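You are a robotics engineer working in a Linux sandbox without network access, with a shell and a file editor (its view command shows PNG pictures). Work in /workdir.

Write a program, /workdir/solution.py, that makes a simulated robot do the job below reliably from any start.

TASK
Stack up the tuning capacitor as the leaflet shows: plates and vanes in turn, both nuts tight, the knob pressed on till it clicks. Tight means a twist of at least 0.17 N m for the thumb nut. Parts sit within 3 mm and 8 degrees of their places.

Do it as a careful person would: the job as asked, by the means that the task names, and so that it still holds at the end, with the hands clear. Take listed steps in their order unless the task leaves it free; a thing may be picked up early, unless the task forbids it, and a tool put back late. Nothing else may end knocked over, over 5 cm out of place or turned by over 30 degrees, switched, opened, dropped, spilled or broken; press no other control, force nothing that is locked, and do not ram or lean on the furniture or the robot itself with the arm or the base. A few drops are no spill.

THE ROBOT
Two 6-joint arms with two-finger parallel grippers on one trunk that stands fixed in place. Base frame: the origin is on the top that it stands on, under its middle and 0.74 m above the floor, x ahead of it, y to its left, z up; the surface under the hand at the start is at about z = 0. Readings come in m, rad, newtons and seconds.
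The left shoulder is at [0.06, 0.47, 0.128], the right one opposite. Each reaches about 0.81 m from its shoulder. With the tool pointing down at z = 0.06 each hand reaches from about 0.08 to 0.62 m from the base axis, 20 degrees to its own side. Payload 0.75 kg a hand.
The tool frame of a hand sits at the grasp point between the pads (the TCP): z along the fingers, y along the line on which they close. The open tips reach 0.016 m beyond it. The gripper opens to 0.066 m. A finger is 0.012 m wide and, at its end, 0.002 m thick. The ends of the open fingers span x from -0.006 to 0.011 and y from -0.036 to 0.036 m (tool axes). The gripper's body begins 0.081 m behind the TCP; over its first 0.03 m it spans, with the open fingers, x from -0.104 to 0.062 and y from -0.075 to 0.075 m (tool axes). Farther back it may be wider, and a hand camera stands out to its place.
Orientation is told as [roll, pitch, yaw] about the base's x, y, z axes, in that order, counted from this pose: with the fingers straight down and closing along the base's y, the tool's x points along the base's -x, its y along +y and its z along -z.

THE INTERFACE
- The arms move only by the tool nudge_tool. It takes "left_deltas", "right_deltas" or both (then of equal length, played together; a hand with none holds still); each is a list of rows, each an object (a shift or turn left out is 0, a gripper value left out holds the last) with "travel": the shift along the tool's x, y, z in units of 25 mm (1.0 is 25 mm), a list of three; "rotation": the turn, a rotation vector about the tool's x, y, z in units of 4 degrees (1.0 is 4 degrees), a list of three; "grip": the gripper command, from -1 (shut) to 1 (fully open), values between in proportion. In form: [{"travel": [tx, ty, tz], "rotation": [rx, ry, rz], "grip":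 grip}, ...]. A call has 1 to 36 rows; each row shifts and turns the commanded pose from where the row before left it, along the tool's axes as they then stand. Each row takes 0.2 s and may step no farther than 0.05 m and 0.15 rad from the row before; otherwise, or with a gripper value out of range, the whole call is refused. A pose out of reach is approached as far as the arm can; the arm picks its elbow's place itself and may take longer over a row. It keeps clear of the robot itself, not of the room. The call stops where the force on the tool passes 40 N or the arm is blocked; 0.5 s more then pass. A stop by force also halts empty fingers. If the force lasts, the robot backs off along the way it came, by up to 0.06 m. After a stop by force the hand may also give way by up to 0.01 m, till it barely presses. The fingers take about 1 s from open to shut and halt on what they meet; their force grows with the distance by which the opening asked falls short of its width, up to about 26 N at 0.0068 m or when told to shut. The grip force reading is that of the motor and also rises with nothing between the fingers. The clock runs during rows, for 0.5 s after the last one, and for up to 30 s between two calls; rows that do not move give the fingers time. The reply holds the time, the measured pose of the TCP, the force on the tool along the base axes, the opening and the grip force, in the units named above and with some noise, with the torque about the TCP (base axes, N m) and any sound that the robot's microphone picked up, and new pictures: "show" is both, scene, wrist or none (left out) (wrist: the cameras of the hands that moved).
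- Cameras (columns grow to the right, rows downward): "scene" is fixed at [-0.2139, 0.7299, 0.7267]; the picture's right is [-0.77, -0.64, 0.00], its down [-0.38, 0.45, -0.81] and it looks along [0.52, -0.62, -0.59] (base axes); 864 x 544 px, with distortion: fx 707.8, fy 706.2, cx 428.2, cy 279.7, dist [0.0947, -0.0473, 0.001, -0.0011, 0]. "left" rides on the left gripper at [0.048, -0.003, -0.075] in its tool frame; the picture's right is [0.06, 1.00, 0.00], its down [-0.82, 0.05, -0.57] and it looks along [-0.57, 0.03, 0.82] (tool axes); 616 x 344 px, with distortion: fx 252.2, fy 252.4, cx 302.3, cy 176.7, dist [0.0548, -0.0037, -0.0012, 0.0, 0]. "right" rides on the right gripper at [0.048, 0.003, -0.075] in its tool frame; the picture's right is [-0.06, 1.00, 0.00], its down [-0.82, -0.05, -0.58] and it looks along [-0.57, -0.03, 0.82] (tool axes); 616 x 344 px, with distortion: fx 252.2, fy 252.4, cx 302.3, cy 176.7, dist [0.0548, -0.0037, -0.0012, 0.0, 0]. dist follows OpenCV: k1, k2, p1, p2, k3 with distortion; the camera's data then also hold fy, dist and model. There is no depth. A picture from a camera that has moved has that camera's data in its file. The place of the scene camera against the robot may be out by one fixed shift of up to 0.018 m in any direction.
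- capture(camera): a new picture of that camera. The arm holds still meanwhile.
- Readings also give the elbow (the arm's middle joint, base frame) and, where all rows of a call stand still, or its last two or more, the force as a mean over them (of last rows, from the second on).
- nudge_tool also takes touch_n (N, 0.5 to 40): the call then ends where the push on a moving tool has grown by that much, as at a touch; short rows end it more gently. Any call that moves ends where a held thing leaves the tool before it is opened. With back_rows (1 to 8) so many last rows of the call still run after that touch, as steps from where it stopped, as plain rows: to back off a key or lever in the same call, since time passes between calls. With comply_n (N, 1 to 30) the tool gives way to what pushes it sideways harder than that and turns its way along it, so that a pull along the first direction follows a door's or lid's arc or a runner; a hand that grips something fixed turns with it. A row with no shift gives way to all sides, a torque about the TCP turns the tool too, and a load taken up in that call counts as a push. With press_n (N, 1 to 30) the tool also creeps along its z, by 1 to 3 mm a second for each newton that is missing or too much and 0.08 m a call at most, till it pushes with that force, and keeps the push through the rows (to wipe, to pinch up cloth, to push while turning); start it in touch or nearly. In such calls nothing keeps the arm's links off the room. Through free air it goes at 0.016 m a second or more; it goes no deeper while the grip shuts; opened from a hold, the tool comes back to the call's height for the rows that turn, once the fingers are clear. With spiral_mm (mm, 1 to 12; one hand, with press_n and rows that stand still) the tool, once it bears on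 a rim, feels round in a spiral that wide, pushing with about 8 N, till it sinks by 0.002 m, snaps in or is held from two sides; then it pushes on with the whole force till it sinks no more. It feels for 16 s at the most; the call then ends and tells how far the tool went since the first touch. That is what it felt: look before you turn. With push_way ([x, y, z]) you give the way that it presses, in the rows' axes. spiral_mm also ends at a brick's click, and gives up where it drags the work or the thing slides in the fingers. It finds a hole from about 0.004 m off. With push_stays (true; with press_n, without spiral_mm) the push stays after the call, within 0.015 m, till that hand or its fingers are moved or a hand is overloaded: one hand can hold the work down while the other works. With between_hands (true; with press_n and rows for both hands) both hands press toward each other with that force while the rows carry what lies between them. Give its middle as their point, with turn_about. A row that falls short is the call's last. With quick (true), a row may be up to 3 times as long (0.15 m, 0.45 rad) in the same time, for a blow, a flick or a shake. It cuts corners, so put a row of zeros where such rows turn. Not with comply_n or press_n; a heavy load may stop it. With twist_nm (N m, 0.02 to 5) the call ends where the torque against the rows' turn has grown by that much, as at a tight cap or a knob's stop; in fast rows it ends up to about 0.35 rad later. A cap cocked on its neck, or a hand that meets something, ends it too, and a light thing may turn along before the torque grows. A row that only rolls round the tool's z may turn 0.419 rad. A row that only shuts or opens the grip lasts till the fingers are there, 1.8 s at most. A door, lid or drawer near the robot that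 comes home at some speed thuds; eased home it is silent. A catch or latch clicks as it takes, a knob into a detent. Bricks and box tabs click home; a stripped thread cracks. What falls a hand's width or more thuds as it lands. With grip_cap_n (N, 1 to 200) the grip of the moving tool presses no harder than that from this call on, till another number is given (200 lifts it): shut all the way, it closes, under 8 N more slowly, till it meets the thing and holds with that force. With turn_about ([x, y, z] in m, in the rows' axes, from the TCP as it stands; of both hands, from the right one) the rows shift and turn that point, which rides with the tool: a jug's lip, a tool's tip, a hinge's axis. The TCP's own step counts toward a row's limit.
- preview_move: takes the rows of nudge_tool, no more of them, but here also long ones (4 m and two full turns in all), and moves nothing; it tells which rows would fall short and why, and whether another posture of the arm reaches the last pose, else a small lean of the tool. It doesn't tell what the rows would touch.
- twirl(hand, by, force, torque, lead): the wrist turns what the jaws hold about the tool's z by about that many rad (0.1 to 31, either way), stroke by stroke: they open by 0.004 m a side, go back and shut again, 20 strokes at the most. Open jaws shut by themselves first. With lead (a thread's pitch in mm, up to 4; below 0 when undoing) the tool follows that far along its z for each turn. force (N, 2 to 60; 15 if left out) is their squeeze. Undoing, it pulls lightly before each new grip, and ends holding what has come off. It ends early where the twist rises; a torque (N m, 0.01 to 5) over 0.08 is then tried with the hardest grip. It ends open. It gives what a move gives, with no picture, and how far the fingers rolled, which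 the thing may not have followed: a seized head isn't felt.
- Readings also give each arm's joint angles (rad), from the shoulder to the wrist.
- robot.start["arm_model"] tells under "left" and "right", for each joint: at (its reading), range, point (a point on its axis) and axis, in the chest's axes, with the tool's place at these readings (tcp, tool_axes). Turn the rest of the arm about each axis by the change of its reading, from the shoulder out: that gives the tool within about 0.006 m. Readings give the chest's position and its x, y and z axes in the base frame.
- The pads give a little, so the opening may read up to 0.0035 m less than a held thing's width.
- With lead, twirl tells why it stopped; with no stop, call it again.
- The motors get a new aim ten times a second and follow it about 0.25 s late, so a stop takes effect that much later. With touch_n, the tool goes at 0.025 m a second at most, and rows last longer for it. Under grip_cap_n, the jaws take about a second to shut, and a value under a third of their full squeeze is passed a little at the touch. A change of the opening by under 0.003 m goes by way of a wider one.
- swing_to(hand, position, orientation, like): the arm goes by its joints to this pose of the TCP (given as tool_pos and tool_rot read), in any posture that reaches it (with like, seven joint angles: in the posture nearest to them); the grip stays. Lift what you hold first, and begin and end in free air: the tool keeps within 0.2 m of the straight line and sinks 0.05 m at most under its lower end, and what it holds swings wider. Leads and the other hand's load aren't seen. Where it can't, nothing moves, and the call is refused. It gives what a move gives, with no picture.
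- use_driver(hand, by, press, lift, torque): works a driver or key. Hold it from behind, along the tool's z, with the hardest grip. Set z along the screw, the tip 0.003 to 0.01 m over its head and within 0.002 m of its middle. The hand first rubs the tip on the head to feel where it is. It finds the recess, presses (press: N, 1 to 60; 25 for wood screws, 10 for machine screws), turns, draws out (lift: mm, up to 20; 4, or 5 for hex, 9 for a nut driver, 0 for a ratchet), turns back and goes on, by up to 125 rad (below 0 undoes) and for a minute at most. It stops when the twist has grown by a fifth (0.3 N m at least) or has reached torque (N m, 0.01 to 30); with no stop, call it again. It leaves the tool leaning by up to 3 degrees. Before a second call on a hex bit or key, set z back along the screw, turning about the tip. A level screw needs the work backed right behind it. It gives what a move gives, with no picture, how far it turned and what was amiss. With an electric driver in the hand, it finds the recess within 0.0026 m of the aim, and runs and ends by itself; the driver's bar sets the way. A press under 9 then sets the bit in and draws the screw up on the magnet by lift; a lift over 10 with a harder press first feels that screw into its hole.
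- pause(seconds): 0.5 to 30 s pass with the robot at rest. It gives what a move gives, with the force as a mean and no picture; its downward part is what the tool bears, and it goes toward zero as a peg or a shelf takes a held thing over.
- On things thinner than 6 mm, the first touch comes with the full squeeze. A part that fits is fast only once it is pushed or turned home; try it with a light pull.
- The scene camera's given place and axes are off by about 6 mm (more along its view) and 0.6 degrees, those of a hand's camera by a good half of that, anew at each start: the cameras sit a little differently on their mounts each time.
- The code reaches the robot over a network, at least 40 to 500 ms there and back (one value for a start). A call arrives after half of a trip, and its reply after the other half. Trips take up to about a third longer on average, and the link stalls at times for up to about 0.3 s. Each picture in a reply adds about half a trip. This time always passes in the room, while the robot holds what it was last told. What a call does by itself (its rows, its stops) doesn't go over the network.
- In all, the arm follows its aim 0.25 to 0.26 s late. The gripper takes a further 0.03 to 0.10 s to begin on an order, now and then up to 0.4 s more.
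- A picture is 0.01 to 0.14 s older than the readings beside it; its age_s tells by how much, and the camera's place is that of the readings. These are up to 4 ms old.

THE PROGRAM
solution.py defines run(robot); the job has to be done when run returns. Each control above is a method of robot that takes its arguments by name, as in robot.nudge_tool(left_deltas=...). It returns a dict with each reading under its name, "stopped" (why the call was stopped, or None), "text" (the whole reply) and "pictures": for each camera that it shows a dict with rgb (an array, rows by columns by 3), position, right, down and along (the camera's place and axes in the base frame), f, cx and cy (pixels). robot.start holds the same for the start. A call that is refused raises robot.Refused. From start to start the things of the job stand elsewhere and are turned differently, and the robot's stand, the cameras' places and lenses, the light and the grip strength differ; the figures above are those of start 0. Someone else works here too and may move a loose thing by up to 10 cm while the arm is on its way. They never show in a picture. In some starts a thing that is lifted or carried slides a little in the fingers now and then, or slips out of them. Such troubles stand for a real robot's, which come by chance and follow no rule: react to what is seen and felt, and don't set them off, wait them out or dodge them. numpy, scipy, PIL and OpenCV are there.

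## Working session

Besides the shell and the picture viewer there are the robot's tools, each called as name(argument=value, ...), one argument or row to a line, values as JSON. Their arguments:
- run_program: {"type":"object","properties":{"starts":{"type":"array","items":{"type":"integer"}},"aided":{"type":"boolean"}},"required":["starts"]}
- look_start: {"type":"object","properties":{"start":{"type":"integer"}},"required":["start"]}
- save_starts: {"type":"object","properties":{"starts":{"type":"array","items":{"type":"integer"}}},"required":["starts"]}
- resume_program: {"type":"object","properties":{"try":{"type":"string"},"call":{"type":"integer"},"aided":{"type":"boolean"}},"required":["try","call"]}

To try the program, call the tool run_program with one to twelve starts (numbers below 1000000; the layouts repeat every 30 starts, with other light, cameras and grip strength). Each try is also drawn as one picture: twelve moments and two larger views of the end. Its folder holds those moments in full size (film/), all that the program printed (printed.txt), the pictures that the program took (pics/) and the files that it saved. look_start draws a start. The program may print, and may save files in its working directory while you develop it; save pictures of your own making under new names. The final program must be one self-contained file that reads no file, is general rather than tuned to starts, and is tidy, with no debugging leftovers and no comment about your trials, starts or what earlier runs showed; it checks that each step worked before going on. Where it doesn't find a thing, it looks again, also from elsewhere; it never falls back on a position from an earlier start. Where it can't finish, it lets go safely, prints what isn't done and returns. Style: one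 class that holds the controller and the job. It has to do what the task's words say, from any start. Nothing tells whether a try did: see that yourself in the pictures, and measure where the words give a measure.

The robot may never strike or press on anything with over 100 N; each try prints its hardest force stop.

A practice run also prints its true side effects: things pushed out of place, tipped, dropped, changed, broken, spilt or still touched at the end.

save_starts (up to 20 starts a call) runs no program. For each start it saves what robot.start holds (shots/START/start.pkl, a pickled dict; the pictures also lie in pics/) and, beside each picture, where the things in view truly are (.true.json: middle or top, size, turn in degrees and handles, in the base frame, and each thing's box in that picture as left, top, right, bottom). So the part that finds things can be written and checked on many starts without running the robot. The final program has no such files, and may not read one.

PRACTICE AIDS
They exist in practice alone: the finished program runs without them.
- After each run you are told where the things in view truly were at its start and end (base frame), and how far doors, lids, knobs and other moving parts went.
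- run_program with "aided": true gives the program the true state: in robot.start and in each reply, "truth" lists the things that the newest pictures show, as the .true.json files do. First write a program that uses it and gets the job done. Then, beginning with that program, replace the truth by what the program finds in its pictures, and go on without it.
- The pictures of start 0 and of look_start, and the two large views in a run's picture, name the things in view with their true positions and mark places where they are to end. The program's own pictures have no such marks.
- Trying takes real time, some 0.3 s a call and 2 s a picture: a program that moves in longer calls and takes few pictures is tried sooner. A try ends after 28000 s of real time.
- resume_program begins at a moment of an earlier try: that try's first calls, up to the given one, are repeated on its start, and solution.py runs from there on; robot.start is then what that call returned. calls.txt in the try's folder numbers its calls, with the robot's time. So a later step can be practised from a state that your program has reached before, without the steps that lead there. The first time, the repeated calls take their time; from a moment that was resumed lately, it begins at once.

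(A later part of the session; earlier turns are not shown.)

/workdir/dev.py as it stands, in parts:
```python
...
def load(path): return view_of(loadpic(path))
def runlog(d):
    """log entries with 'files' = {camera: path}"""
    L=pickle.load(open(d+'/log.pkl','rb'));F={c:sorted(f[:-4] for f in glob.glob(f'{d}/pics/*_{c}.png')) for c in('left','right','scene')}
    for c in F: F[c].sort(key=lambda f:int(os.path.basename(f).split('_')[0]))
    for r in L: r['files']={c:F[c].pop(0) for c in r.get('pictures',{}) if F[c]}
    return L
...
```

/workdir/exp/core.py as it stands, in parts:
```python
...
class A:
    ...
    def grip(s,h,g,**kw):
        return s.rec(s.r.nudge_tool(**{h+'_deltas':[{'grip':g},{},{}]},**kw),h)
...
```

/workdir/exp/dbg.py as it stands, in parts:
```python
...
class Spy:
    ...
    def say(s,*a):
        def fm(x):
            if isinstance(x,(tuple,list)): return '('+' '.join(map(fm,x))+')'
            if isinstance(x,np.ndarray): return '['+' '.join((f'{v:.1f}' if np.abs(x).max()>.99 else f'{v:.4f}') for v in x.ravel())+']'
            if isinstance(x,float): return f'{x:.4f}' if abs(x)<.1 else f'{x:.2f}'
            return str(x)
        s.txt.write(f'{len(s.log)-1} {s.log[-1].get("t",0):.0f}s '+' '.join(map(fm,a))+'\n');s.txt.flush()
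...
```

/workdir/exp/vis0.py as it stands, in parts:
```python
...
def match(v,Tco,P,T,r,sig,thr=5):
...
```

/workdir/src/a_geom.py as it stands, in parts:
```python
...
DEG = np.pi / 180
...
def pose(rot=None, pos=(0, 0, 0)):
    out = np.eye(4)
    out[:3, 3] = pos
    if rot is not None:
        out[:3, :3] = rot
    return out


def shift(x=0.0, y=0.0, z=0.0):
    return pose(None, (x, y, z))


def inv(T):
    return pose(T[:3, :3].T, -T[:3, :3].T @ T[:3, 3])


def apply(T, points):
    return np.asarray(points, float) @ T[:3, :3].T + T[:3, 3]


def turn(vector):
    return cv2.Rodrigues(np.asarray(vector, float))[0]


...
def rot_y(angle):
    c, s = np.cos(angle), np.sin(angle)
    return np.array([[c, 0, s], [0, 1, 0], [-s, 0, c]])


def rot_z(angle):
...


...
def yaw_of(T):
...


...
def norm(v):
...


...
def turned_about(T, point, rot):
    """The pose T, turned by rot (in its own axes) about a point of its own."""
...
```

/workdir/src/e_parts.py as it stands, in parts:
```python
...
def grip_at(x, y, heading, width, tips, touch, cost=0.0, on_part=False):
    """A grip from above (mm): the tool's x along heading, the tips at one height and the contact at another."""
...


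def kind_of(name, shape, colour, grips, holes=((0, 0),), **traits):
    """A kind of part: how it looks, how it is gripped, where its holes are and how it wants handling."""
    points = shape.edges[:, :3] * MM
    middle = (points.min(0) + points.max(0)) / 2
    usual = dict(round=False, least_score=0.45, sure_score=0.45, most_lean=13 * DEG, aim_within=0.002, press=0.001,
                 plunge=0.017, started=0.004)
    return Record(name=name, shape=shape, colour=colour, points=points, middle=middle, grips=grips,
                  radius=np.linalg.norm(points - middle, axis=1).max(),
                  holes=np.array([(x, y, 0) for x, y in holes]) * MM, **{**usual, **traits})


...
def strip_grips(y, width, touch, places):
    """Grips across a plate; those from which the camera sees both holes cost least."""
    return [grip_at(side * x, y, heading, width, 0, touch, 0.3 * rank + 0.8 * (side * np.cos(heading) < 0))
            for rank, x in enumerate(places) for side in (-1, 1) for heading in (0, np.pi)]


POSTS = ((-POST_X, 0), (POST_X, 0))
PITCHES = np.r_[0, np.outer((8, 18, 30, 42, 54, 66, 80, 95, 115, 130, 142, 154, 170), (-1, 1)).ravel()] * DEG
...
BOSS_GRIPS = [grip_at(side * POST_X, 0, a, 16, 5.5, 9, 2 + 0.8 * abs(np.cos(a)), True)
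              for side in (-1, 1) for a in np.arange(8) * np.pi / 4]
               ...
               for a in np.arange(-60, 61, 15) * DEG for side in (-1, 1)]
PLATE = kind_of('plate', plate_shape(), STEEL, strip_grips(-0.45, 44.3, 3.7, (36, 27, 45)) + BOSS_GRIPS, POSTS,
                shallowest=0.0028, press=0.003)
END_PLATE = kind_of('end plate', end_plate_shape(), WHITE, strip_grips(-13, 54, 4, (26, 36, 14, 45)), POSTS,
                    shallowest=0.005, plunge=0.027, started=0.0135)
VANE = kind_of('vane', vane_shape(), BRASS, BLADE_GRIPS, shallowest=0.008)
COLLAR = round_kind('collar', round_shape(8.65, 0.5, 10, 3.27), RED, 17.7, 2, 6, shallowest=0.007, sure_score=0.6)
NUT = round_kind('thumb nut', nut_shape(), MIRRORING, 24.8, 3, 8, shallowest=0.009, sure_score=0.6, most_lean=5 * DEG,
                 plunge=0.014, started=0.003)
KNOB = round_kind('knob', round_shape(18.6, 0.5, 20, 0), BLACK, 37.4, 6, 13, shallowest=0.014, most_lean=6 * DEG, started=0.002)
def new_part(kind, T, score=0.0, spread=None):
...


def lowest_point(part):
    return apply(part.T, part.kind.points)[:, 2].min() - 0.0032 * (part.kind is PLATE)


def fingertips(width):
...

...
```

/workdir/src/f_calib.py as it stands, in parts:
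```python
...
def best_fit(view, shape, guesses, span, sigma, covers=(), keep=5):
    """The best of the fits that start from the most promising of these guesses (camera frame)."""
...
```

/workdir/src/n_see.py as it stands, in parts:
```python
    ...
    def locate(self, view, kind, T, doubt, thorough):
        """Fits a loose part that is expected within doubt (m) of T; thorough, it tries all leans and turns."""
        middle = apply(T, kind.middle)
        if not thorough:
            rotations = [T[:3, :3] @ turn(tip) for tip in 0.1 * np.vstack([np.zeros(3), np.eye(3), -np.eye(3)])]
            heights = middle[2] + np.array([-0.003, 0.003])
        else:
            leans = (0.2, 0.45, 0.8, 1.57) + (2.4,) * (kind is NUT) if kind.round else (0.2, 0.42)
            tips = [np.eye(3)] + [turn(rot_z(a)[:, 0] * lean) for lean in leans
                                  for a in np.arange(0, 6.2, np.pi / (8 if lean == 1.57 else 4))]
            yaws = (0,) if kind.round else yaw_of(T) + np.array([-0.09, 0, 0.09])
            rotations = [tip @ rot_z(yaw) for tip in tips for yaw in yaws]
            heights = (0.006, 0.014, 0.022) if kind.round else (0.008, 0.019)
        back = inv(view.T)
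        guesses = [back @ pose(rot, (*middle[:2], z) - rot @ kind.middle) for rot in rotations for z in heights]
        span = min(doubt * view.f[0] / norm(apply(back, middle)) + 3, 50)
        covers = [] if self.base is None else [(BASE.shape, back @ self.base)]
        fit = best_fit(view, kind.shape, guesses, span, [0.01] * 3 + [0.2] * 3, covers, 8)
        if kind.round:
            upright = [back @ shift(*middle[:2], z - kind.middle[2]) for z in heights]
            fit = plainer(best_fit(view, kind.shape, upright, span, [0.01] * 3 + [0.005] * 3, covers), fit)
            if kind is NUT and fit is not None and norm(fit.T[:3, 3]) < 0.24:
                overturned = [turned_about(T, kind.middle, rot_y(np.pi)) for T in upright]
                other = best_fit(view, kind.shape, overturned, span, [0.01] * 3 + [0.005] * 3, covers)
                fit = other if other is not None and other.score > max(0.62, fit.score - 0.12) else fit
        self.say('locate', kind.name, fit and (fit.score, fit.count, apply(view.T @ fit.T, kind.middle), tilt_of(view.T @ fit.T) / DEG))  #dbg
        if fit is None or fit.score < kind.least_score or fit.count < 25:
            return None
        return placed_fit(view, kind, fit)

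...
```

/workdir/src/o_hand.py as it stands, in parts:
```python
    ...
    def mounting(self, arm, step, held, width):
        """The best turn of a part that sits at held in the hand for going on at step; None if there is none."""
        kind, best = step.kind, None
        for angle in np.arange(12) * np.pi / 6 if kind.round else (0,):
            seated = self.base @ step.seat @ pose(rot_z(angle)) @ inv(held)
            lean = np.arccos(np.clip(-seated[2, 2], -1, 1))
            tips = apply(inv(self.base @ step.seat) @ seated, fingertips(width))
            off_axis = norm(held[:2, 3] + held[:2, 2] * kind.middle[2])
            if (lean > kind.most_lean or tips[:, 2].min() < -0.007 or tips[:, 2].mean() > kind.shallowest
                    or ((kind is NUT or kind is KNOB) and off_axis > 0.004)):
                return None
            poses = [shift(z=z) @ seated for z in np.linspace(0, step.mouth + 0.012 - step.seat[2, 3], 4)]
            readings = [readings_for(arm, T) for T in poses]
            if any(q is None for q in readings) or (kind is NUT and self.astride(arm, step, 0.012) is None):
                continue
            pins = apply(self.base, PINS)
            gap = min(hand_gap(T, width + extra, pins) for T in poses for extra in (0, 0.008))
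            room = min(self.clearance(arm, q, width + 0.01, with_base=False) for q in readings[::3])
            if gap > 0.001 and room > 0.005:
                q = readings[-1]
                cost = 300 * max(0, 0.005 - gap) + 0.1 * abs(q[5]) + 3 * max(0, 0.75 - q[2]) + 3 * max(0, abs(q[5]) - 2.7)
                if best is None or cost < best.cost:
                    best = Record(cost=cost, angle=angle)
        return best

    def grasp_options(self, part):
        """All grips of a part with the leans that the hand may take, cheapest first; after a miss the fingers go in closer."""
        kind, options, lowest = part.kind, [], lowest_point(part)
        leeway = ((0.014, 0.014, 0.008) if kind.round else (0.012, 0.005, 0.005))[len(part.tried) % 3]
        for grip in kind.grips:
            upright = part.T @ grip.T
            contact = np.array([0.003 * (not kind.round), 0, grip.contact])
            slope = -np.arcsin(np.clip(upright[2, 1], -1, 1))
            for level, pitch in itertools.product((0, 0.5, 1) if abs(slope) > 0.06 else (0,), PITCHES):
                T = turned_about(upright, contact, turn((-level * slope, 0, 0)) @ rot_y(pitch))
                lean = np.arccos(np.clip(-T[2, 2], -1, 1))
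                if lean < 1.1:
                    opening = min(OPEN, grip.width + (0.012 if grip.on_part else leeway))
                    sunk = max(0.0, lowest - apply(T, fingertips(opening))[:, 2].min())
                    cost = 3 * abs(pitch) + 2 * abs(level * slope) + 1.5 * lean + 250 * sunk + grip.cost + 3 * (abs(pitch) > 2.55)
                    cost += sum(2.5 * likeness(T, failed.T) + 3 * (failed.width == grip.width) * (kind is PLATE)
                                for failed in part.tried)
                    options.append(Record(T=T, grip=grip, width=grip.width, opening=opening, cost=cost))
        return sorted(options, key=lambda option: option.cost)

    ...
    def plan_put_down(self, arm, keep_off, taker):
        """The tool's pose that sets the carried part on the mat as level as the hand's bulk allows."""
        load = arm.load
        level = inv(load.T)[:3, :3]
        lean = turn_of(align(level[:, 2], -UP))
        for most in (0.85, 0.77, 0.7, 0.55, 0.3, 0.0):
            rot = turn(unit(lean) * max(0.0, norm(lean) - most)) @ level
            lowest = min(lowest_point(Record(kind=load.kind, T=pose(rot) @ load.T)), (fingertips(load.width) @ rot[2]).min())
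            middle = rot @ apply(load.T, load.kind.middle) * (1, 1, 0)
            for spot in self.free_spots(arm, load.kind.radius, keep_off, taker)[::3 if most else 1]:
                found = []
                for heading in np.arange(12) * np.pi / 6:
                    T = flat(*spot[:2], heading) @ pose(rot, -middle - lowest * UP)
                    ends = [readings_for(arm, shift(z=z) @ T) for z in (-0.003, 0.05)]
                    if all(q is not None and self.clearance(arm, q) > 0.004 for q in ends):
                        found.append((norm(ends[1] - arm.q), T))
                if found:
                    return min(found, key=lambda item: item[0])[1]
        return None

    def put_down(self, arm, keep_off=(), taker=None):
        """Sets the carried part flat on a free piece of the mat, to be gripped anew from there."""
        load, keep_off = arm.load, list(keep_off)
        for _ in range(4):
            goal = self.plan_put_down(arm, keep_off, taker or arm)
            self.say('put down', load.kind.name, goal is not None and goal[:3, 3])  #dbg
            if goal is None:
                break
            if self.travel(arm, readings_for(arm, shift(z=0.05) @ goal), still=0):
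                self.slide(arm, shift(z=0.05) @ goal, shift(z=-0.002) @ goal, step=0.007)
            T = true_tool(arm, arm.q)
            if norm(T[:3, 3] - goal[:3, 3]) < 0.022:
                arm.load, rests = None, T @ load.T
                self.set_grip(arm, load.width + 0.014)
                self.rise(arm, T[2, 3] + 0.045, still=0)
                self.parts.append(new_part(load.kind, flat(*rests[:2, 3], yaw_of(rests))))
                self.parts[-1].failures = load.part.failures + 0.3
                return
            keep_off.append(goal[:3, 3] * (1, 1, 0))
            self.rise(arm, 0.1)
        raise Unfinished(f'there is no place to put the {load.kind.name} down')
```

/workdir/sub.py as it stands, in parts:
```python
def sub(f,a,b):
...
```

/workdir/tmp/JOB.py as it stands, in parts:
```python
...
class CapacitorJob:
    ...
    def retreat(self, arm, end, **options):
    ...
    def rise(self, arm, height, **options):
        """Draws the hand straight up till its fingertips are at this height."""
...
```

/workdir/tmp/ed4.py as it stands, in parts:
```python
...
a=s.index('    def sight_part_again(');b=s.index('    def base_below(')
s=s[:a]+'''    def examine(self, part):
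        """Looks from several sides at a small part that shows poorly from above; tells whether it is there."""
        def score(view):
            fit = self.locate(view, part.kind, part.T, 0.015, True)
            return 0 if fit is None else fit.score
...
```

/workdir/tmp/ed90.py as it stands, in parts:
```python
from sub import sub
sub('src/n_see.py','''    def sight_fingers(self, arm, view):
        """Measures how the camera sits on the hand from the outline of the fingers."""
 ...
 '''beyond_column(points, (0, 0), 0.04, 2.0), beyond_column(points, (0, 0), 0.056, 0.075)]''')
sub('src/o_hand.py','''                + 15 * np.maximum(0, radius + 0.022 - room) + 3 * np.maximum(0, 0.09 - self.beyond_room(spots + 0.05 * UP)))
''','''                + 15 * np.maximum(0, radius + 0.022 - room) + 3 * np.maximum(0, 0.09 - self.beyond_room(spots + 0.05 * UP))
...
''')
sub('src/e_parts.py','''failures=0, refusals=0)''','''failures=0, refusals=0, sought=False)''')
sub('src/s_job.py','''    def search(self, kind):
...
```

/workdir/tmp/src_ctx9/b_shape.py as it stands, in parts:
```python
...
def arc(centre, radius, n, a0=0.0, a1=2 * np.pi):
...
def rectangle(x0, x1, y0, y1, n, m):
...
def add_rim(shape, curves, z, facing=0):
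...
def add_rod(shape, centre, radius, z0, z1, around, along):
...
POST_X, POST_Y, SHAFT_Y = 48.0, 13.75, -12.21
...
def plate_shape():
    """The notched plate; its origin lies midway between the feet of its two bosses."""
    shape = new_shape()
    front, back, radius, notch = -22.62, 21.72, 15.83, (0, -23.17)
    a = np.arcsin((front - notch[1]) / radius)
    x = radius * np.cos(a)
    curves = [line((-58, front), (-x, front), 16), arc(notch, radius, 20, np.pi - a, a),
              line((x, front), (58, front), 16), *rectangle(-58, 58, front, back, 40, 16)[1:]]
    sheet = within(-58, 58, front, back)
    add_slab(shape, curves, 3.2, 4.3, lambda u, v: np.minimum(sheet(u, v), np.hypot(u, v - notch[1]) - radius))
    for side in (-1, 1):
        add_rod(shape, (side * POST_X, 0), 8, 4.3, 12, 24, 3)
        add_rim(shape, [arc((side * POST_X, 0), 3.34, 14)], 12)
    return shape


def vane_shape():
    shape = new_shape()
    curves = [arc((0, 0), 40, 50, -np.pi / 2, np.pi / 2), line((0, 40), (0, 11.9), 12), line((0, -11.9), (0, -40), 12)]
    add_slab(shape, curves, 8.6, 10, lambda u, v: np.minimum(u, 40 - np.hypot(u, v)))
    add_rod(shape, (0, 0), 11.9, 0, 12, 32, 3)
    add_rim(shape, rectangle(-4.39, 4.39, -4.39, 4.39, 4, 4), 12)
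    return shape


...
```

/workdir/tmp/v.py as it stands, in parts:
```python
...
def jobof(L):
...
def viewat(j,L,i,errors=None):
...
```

```bash
cd /workdir; grep -n "def turned_about" -A4 src/a_geom.py; grep -n "def yaw_of" -A3 src/a_geom.py; grep -n "def likeness" -A12 src/*.py | cut -d- -f3-; cat > tmp/ed91.py <<'E'
from sub import sub
sub('src/b_shape.py','''        add_rim(shape, [arc((side * POST_X, 0), 3.34, 14)], 12)
    return shape
''','''        add_rim(shape, [arc((side * POST_X, 0), 3.34, 14)], 12)
        add_rod(shape, (side * POST_X, 0), 8, 0, 3.2, 0, 0)
        add_rim(shape, [arc((side * POST_X, 0), 8, 24), arc((side * POST_X, 0), 3.34, 14)], 0, -1)
    return shape
''')
sub('src/b_shape.py','''    add_rim(shape, rectangle(-4.39, 4.39, -4.39, 4.39, 4, 4), 12)
''','''    add_rim(shape, rectangle(-4.39, 4.39, -4.39, 4.39, 4, 4), 12)
    add_rim(shape, rectangle(-4.39, 4.39, -4.39, 4.39, 4, 4), 0, -1)
''')
sub('src/e_parts.py','''[:, 2].min() - 0.0032 * (part.kind is PLATE)''','''[:, 2].min()''')
sub('src/e_parts.py','''    return [grip_at(side * x, y, heading, width, 0, touch, 0.3 * rank + 0.8 * (side * np.cos(heading) < 0))
            for rank, x in enumerate(places) for side''','''    return [grip_at(side * x, y, heading, width, 0, touch, cost + 0.8 * (side * np.cos(heading) < 0))
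            for x, cost in places.items() for side''')
sub('src/e_parts.py','''strip_grips(-0.45, 44.3, 3.7, (36, 27, 45)) + BOSS_GRIPS, POSTS,
                shallowest=0.0028, press=0.003)''','''strip_grips(-0.45, 44.3, 3.7, {36: 0, 27: 0.3, 45: 0.6}) + BOSS_GRIPS, POSTS,
                shallowest=0.0028, press=0.003, flip=rot_y(np.pi))''')
sub('src/e_parts.py','''strip_grips(-13, 54, 4, (26, 36, 14, 45))''','''strip_grips(-13, 54, 4, {26: 0, 18: 0.3, 8: 0.8, 36: 3})''')
sub('src/e_parts.py','''BLADE_GRIPS, shallowest=0.008)''','''BLADE_GRIPS, shallowest=0.008, flip=turn((np.pi, 0, 0)))''')
sub('src/e_parts.py','''plunge=0.017, started=0.004)''','''plunge=0.017, started=0.004, flip=None)''')
sub('src/o_hand.py','''            for level, pitch in itertools.product((0, 0.5, 1) if abs(slope) > 0.06 else (0,), PITCHES):
                T = turned_about(upright, contact, turn((-level * slope, 0, 0)) @ rot_y(pitch))
''','''            thin = kind is PLATE and not grip.on_part
            for level, pitch in itertools.product((0, 0.5, 1) if 0.06 < abs(slope) < 0.7 else (0,), PITCHES):
                T = turned_about(upright, contact, turn((-level * slope, 0, 0)) @ rot_y(pitch))
                T = T @ shift(z=thin * abs(level * slope) * grip.width / 2)
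''')
sub('src/o_hand.py','''                    cost += sum(2.5 * likeness''','''                    cost += thin * 2000 * max(0.0, sunk - (0.0005 if level else 0.0025))
                    cost += sum(2.5 * likeness''')
sub('src/o_hand.py','''            tips = apply(inv(self.base @ step.seat) @ seated, fingertips(width))
            off_axis = norm(held[:2, 3] + held[:2, 2] * kind.middle[2])
            if (lean > kind.most_lean or tips[:, 2].min() < -0.007 or tips[:, 2].mean() > kind.shallowest
                    or ((kind is NUT or kind is KNOB) and off_axis > 0.004)):
                return None
''','''            tips = apply(held_back, fingertips(width))[:, 2].reshape(2, 2)
            askew = kind is PLATE and np.ptp(tips.mean(0)) > 0.0028 and tips.mean(0).max() > 0.0012
            off_axis = (kind is NUT or kind is KNOB) and norm(held[:2, 3] + held[:2, 2] * kind.middle[2]) > 0.004
            if lean > kind.most_lean or tips.min() < -0.007 or tips.mean() > kind.shallowest or askew or off_axis:
                return None
''')
sub('src/o_hand.py','''        kind, best = step.kind, None
        for angle in np.arange(12) * np.pi / 6 if kind.round else (0,):
            seated = self.base @ step.seat @ pose(rot_z(angle)) @ inv(held)
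            lean = np.arccos(np.clip(-seated[2, 2], -1, 1))
            tips = apply(held_back, fingertips(width))[:, 2].reshape(2, 2)
            askew = kind is PLATE and np.ptp(tips.mean(0)) > 0.0028 and tips.mean(0).max() > 0.0012
            off_axis = (kind is NUT or kind is KNOB) and norm(held[:2, 3] + held[:2, 2] * kind.middle[2]) > 0.004
            if lean > kind.most_lean or tips.min() < -0.007 or tips.mean() > kind.shallowest or askew or off_axis:
                return None
''','''        kind, best = step.kind, None
        lean = np.arccos(np.clip(-held[2, 2], -1, 1))
        tips = apply(inv(held), fingertips(width))[:, 2].reshape(2, 2)
        askew = kind is PLATE and np.ptp(tips.mean(0)) > 0.0028 and tips.mean(0).max() > 0.0012
        off_axis = (kind is NUT or kind is KNOB) and norm(held[:2, 3] + held[:2, 2] * kind.middle[2]) > 0.004
        if lean > kind.most_lean or tips.min() < -0.007 or tips.mean() > kind.shallowest or askew or off_axis:
            return None
        for angle in np.arange(12) * np.pi / 6 if kind.round else (0,):
            seated = self.base @ step.seat @ pose(rot_z(angle)) @ inv(held)
''')
sub('src/o_hand.py','''for most in (0.85, 0.77, 0.7, 0.55, 0.3, 0.0):''','''for most in (1.3, 1.05) * (load.kind.flip is not None and norm(lean) > 1.6) + (0.85, 0.77, 0.7, 0.55, 0.3, 0.0):''')
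sub('src/o_hand.py','''                self.rise(arm, T[2, 3] + 0.045, still=0)
''','''                self.retreat(arm, shift(z=0.02) @ T @ shift(z=-0.04), still=0)
''')
sub('src/n_see.py','''            yaws = (0,) if kind.round else yaw_of(T) + np.array([-0.09, 0, 0.09])
''','''            yaws = (0,) if kind.round else yaw_of(T) + np.pi * (kind is PLATE and T[2, 2] < 0) + np.array([-0.09, 0, 0.09])
''')
sub('src/n_see.py','''        self.say('locate', kind.name,''','''        elif thorough and kind.flip is not None and any(part.kind is kind for part in self.lost):
            overturned = [turned_about(T, kind.middle, kind.flip) for T in guesses]
            other = best_fit(view, kind.shape, overturned, span, [0.01] * 3 + [0.2] * 3, covers, 8)
            self.say('flipped', fit and fit.score, other and other.score)  #dbg
            fit = other if fit is None or other is not None and other.score > fit.score + 0.04 else fit
        self.say('locate', kind.name,''')
E
python3 tmp/ed91.py && ./b.sh full
cat > tmp/t27.py <<'E'
# flip discrimination on logged approach views
exec(open('tmp/v.py').read())
import re
for run in sys.argv[1:]:
    L=runlog('runs/'+run);j=jobof(L);j.lost=[new_part(PLATE,np.eye(4)),new_part(VANE,np.eye(4))];out=[]
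    j.say=lambda *a: out.append(f'{name[0]}{i} {a[1]:.2f}/{a[2]:.2f}') if a[0]=='flipped' else None
    lines=open('runs/'+run+'/trace.txt').read().split('\n');seen=0
    for k,l in enumerate(lines):
        m=re.match(r'(\d+) \d+s locate (plate|vane) \((\S+) \d+ \[(\S+) (\S+) (\S+)\]',l)
        if m and ' grasp ' in lines[k-1] and ' grasp ' in lines[k+1]:
            i=int(m[1]);name=m[2];kind=PLATE if name=='plate' else VANE
            v=viewat(j,L,i);c=np.array([float(x) for x in m.group(4,5,6)])
            ts=[t for t in L[i]['truth'] if KINDS_[t['name']] is kind] if 0 else [t for t in L[i]['truth'] if t['name']==('notched plate' if kind is PLATE else 'brass vane')]
            t=min(ts,key=lambda t:norm(t['centre']-c));R=rot_z(t['yaw']*DEG)
            j.locate(v,kind,pose(R,c-R@kind.middle),.015,True);out[-1]+=f'({m[3]})'
    print(run,' '.join(out))
E
python3 tmp/t27.py 028_start42 028_start47 028_start59
```

```text
106:def turned_about(T, point, rot):
107-    """The pose T, turned by rot (in its own axes) about a point of its own."""
108-    return T @ pose(rot, point - rot @ point)
70:def yaw_of(T):
71-    return np.arctan2(T[1, 0] - T[0, 1], T[0, 0] + T[1, 1])
72-
73-
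src/a_geom.py:100:def likeness(a, b):
    """Near 1 for two poses of a hand that would take hold in the same way, near 0 for unlike ones."""
    step = twist_of(inv(a) @ b)
    return np.exp(-(norm(step[:3]) / 0.015) ** 2 - (norm(step[3:]) / 0.45) ** 2)


def turned_about(T, point, rot):
    """The pose T, turned by rot (in its own axes) about a point of its own."""
    return T @ pose(rot, point - rot @ point)
028_start42 p51 0.87/0.76(0.87) v70 0.91/0.76(0.91) p87 0.92/0.78(0.92) v103 0.90/0.76(0.90) p124 0.90/0.78(0.90) v140 0.91/0.78(0.91) p157 0.86/0.73(0.86) p167 0.88/0.73(0.88) p182 0.92/0.79(0.92) p183 0.92/0.76(0.92) v199 0.88/0.77(0.88)
028_start47 p32 0.91/0.78(0.91) p39 0.89/0.77(0.89) v55 0.90/0.81(0.90) p75 0.90/0.80(0.90) p82 0.93/0.81(0.93) p84 0.91/0.76(0.91) v100 0.87/0.77(0.87) p118 0.91/0.78(0.91) p120 0.90/0.76(0.90) p121 0.91/0.81(0.91) v138 0.88/0.79(0.89) p157 0.90/0.81(0.90) p169 0.89/0.70(0.89) v187 0.89/0.77(0.89)
028_start59 p53 0.84/0.75(0.84) v70 0.89/0.84(0.89) p88 0.81/0.67(0.81) v109 0.89/0.77(0.90) p127 0.80/0.66(0.80) p138 0.83/0.67(0.83) v153 0.85/0.75(0.85) p174 0.83/0.71(0.83) p189 0.87/0.72(0.87)
```

```bash
cd /workdir && wc -l src/*.py && cat b.sh && cat exp/full.py && cat exp/dbg.py
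```

```text
   108 src/a_geom.py
   179 src/b_shape.py
   153 src/c_view.py
    92 src/d_arm.py
   183 src/e_parts.py
    95 src/f_calib.py
    52 src/g_map.py
    95 src/h_find.py
   215 src/m_motion.py
   217 src/n_see.py
   253 src/o_hand.py
   243 src/p_mount.py
   161 src/q_base.py
    56 src/r_parts.py
   155 src/s_job.py
  2257 total
#!/bin/bash
cd /workdir; cat src/*.py exp/dbg.py exp/$1.py > solution.py; python3 -m py_compile solution.py
def nut_truth(j,step):
    p=apply(j.base,step.seat[:3,3]);return [(t['centre'][2],t['yaw'],t['tilt']) for t in j.reply.get('truth') or [] if t['name']=='thumb nut' and norm(t['centre'][:2]-p[:2])<.02]
def stack_truth(j):
    j.say('TRUTH',sorted(near_truth(j,KINDS),key=lambda t:t[1][2])[-2:])
CapacitorJob.nut_truth=nut_truth;CapacitorJob.stack_truth=stack_truth;CapacitorJob.dbg_show={'show':'wrist'}
def run(robot):
    import traceback
    spy=Spy(robot);j=CapacitorJob(spy);spy.job=j;spy.cap=2800
    try: j.run()
    except BaseException: j.say(traceback.format_exc());print(traceback.format_exc())
    finally: spy.save()


import pickle, time
class Spy:
    def __init__(s,r): s.r=r;s.start=r.start;s.Refused=r.Refused;s.log=[dict(r.start,tag='start')];s.tag='';s.extra={};s.txt=open('trace.txt','w');s.t0=time.time();s.np=0;s.truth={};s.job=None;s.cap=1e9
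    def __getattr__(s,n):
        def f(**k):
            if s.log[-1].get('t',0)>getattr(s,'cap',1e9): raise KeyboardInterrupt('cap')
            r=getattr(s.r,n)(**k);e=dict(r,tag=s.tag,call=n,args={a:b for a,b in k.items() if 'deltas' not in a},**s.extra)
            if e.get('pictures'): e['pictures']={c:{k:v for k,v in p.items() if k!='rgb'} for c,p in e['pictures'].items()};s.np+=1
            if getattr(s,'job',None): e['state']=dict(errors={a.hand:a.errors for a in s.job.arms},base=s.job.base,load={a.hand:a.load and (a.load.kind.name,a.load.T) for a in s.job.arms})
            s.log.append(e)
            for k in r:
                if 'sound' in k or 'hear' in k: s.say('SOUND',k,r[k])
            if n not in('nudge_tool','swing_to','capture','preview_move'): s.say('TEXT',' | '.join(l for l in r['text'].split('\n') if not l.startswith(('left_','right_','chest'))))
            for t in r.get('truth') or []: s.truth[(t['name'],tuple(t['centre']))]=t
            return r
        return f
    def say(s,*a):
        def fm(x):
            if isinstance(x,(tuple,list)): return '('+' '.join(map(fm,x))+')'
            if isinstance(x,np.ndarray): return '['+' '.join((f'{v:.1f}' if np.abs(x).max()>.99 else f'{v:.4f}') for v in x.ravel())+']'
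            if isinstance(x,float): return f'{x:.4f}' if abs(x)<.1 else f'{x:.2f}'
            return str(x)
        s.txt.write(f'{len(s.log)-1} {s.log[-1].get("t",0):.0f}s '+' '.join(map(fm,a))+'\n');s.txt.flush()
    def save(s):
        s.say('real time',time.time()-s.t0,'cpu',time.process_time(),'pictures',s.np)
        s.log[0]['pictures']={c:{} for c in s.log[0].get('pictures',{})}
        pickle.dump(s.log,open('log.pkl','wb'))
np.set_printoptions(linewidth=200,suppress=True,precision=4)
CapacitorJob.say=lambda self,*a: self.robot.say(*a)
KINDS={'notched plate':PLATE,'brass vane':VANE,'ceramic end plate':END_PLATE,'red collar':COLLAR,'thumb nut':NUT,'fluted black knob':KNOB}
def true_parts(T):
    out=[]
    for t in T:
        if t['name'] in KINDS:
            k=KINDS[t['name']];R=rot_z(t['yaw']*DEG);m=k.middle*[1,1,0]+[0,0,t['size'][2]/2]
            p=new_part(k,pose(R,t['centre']-R@m));p.tilt=t['tilt']
            if not any(o.kind is k and norm(o.T[:3,3]-p.T[:3,3])<.01 for o in out): out.append(p)
    return out

def resumed(robot,folder,call):
    L=pickle.load(open('/workdir/runs/'+folder+'/log.pkl','rb'));st=L[call]['state'];n=int(folder.split('start')[1])
    first=dict(L[0]);first['pictures']={}
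    import json,glob
    for h in('left','right'):
        f=sorted(glob.glob(f'/workdir/runs/{folder}/pics/000_{h}.json'))[0];p=json.load(open(f));p['rgb']=cv2.imread(f[:-4]+'png')[...,::-1].copy();first['pictures'][h]=p
    spy=Spy(robot);spy.start=first;j=CapacitorJob(spy);spy.job=j;j.note(robot.start);j.base=st['base'];j.marks=[j.base];j.leaflet=flat(.6,0,0)
    for a in j.arms:
        a.errors=st['errors'][a.hand];a.aim=a.q;l=st['load'][a.hand]
        if l:
            k=[k for k in KINDS.values() if k.name==l[0]][0];a.load=Record(kind=k,T=l[1],width=a.width,part=new_part(k,np.eye(4)))
    return spy,j
def near_truth(j,names,r=.07):
    return [(t['name'][:7],np.array(t['centre'])*1e3,t['yaw'],t['tilt']) for t in j.robot.log[-1].get('truth',[]) if t['name'] in names and norm(np.subtract(t['centre'][:2],j.base[:2,3]))<r]
```

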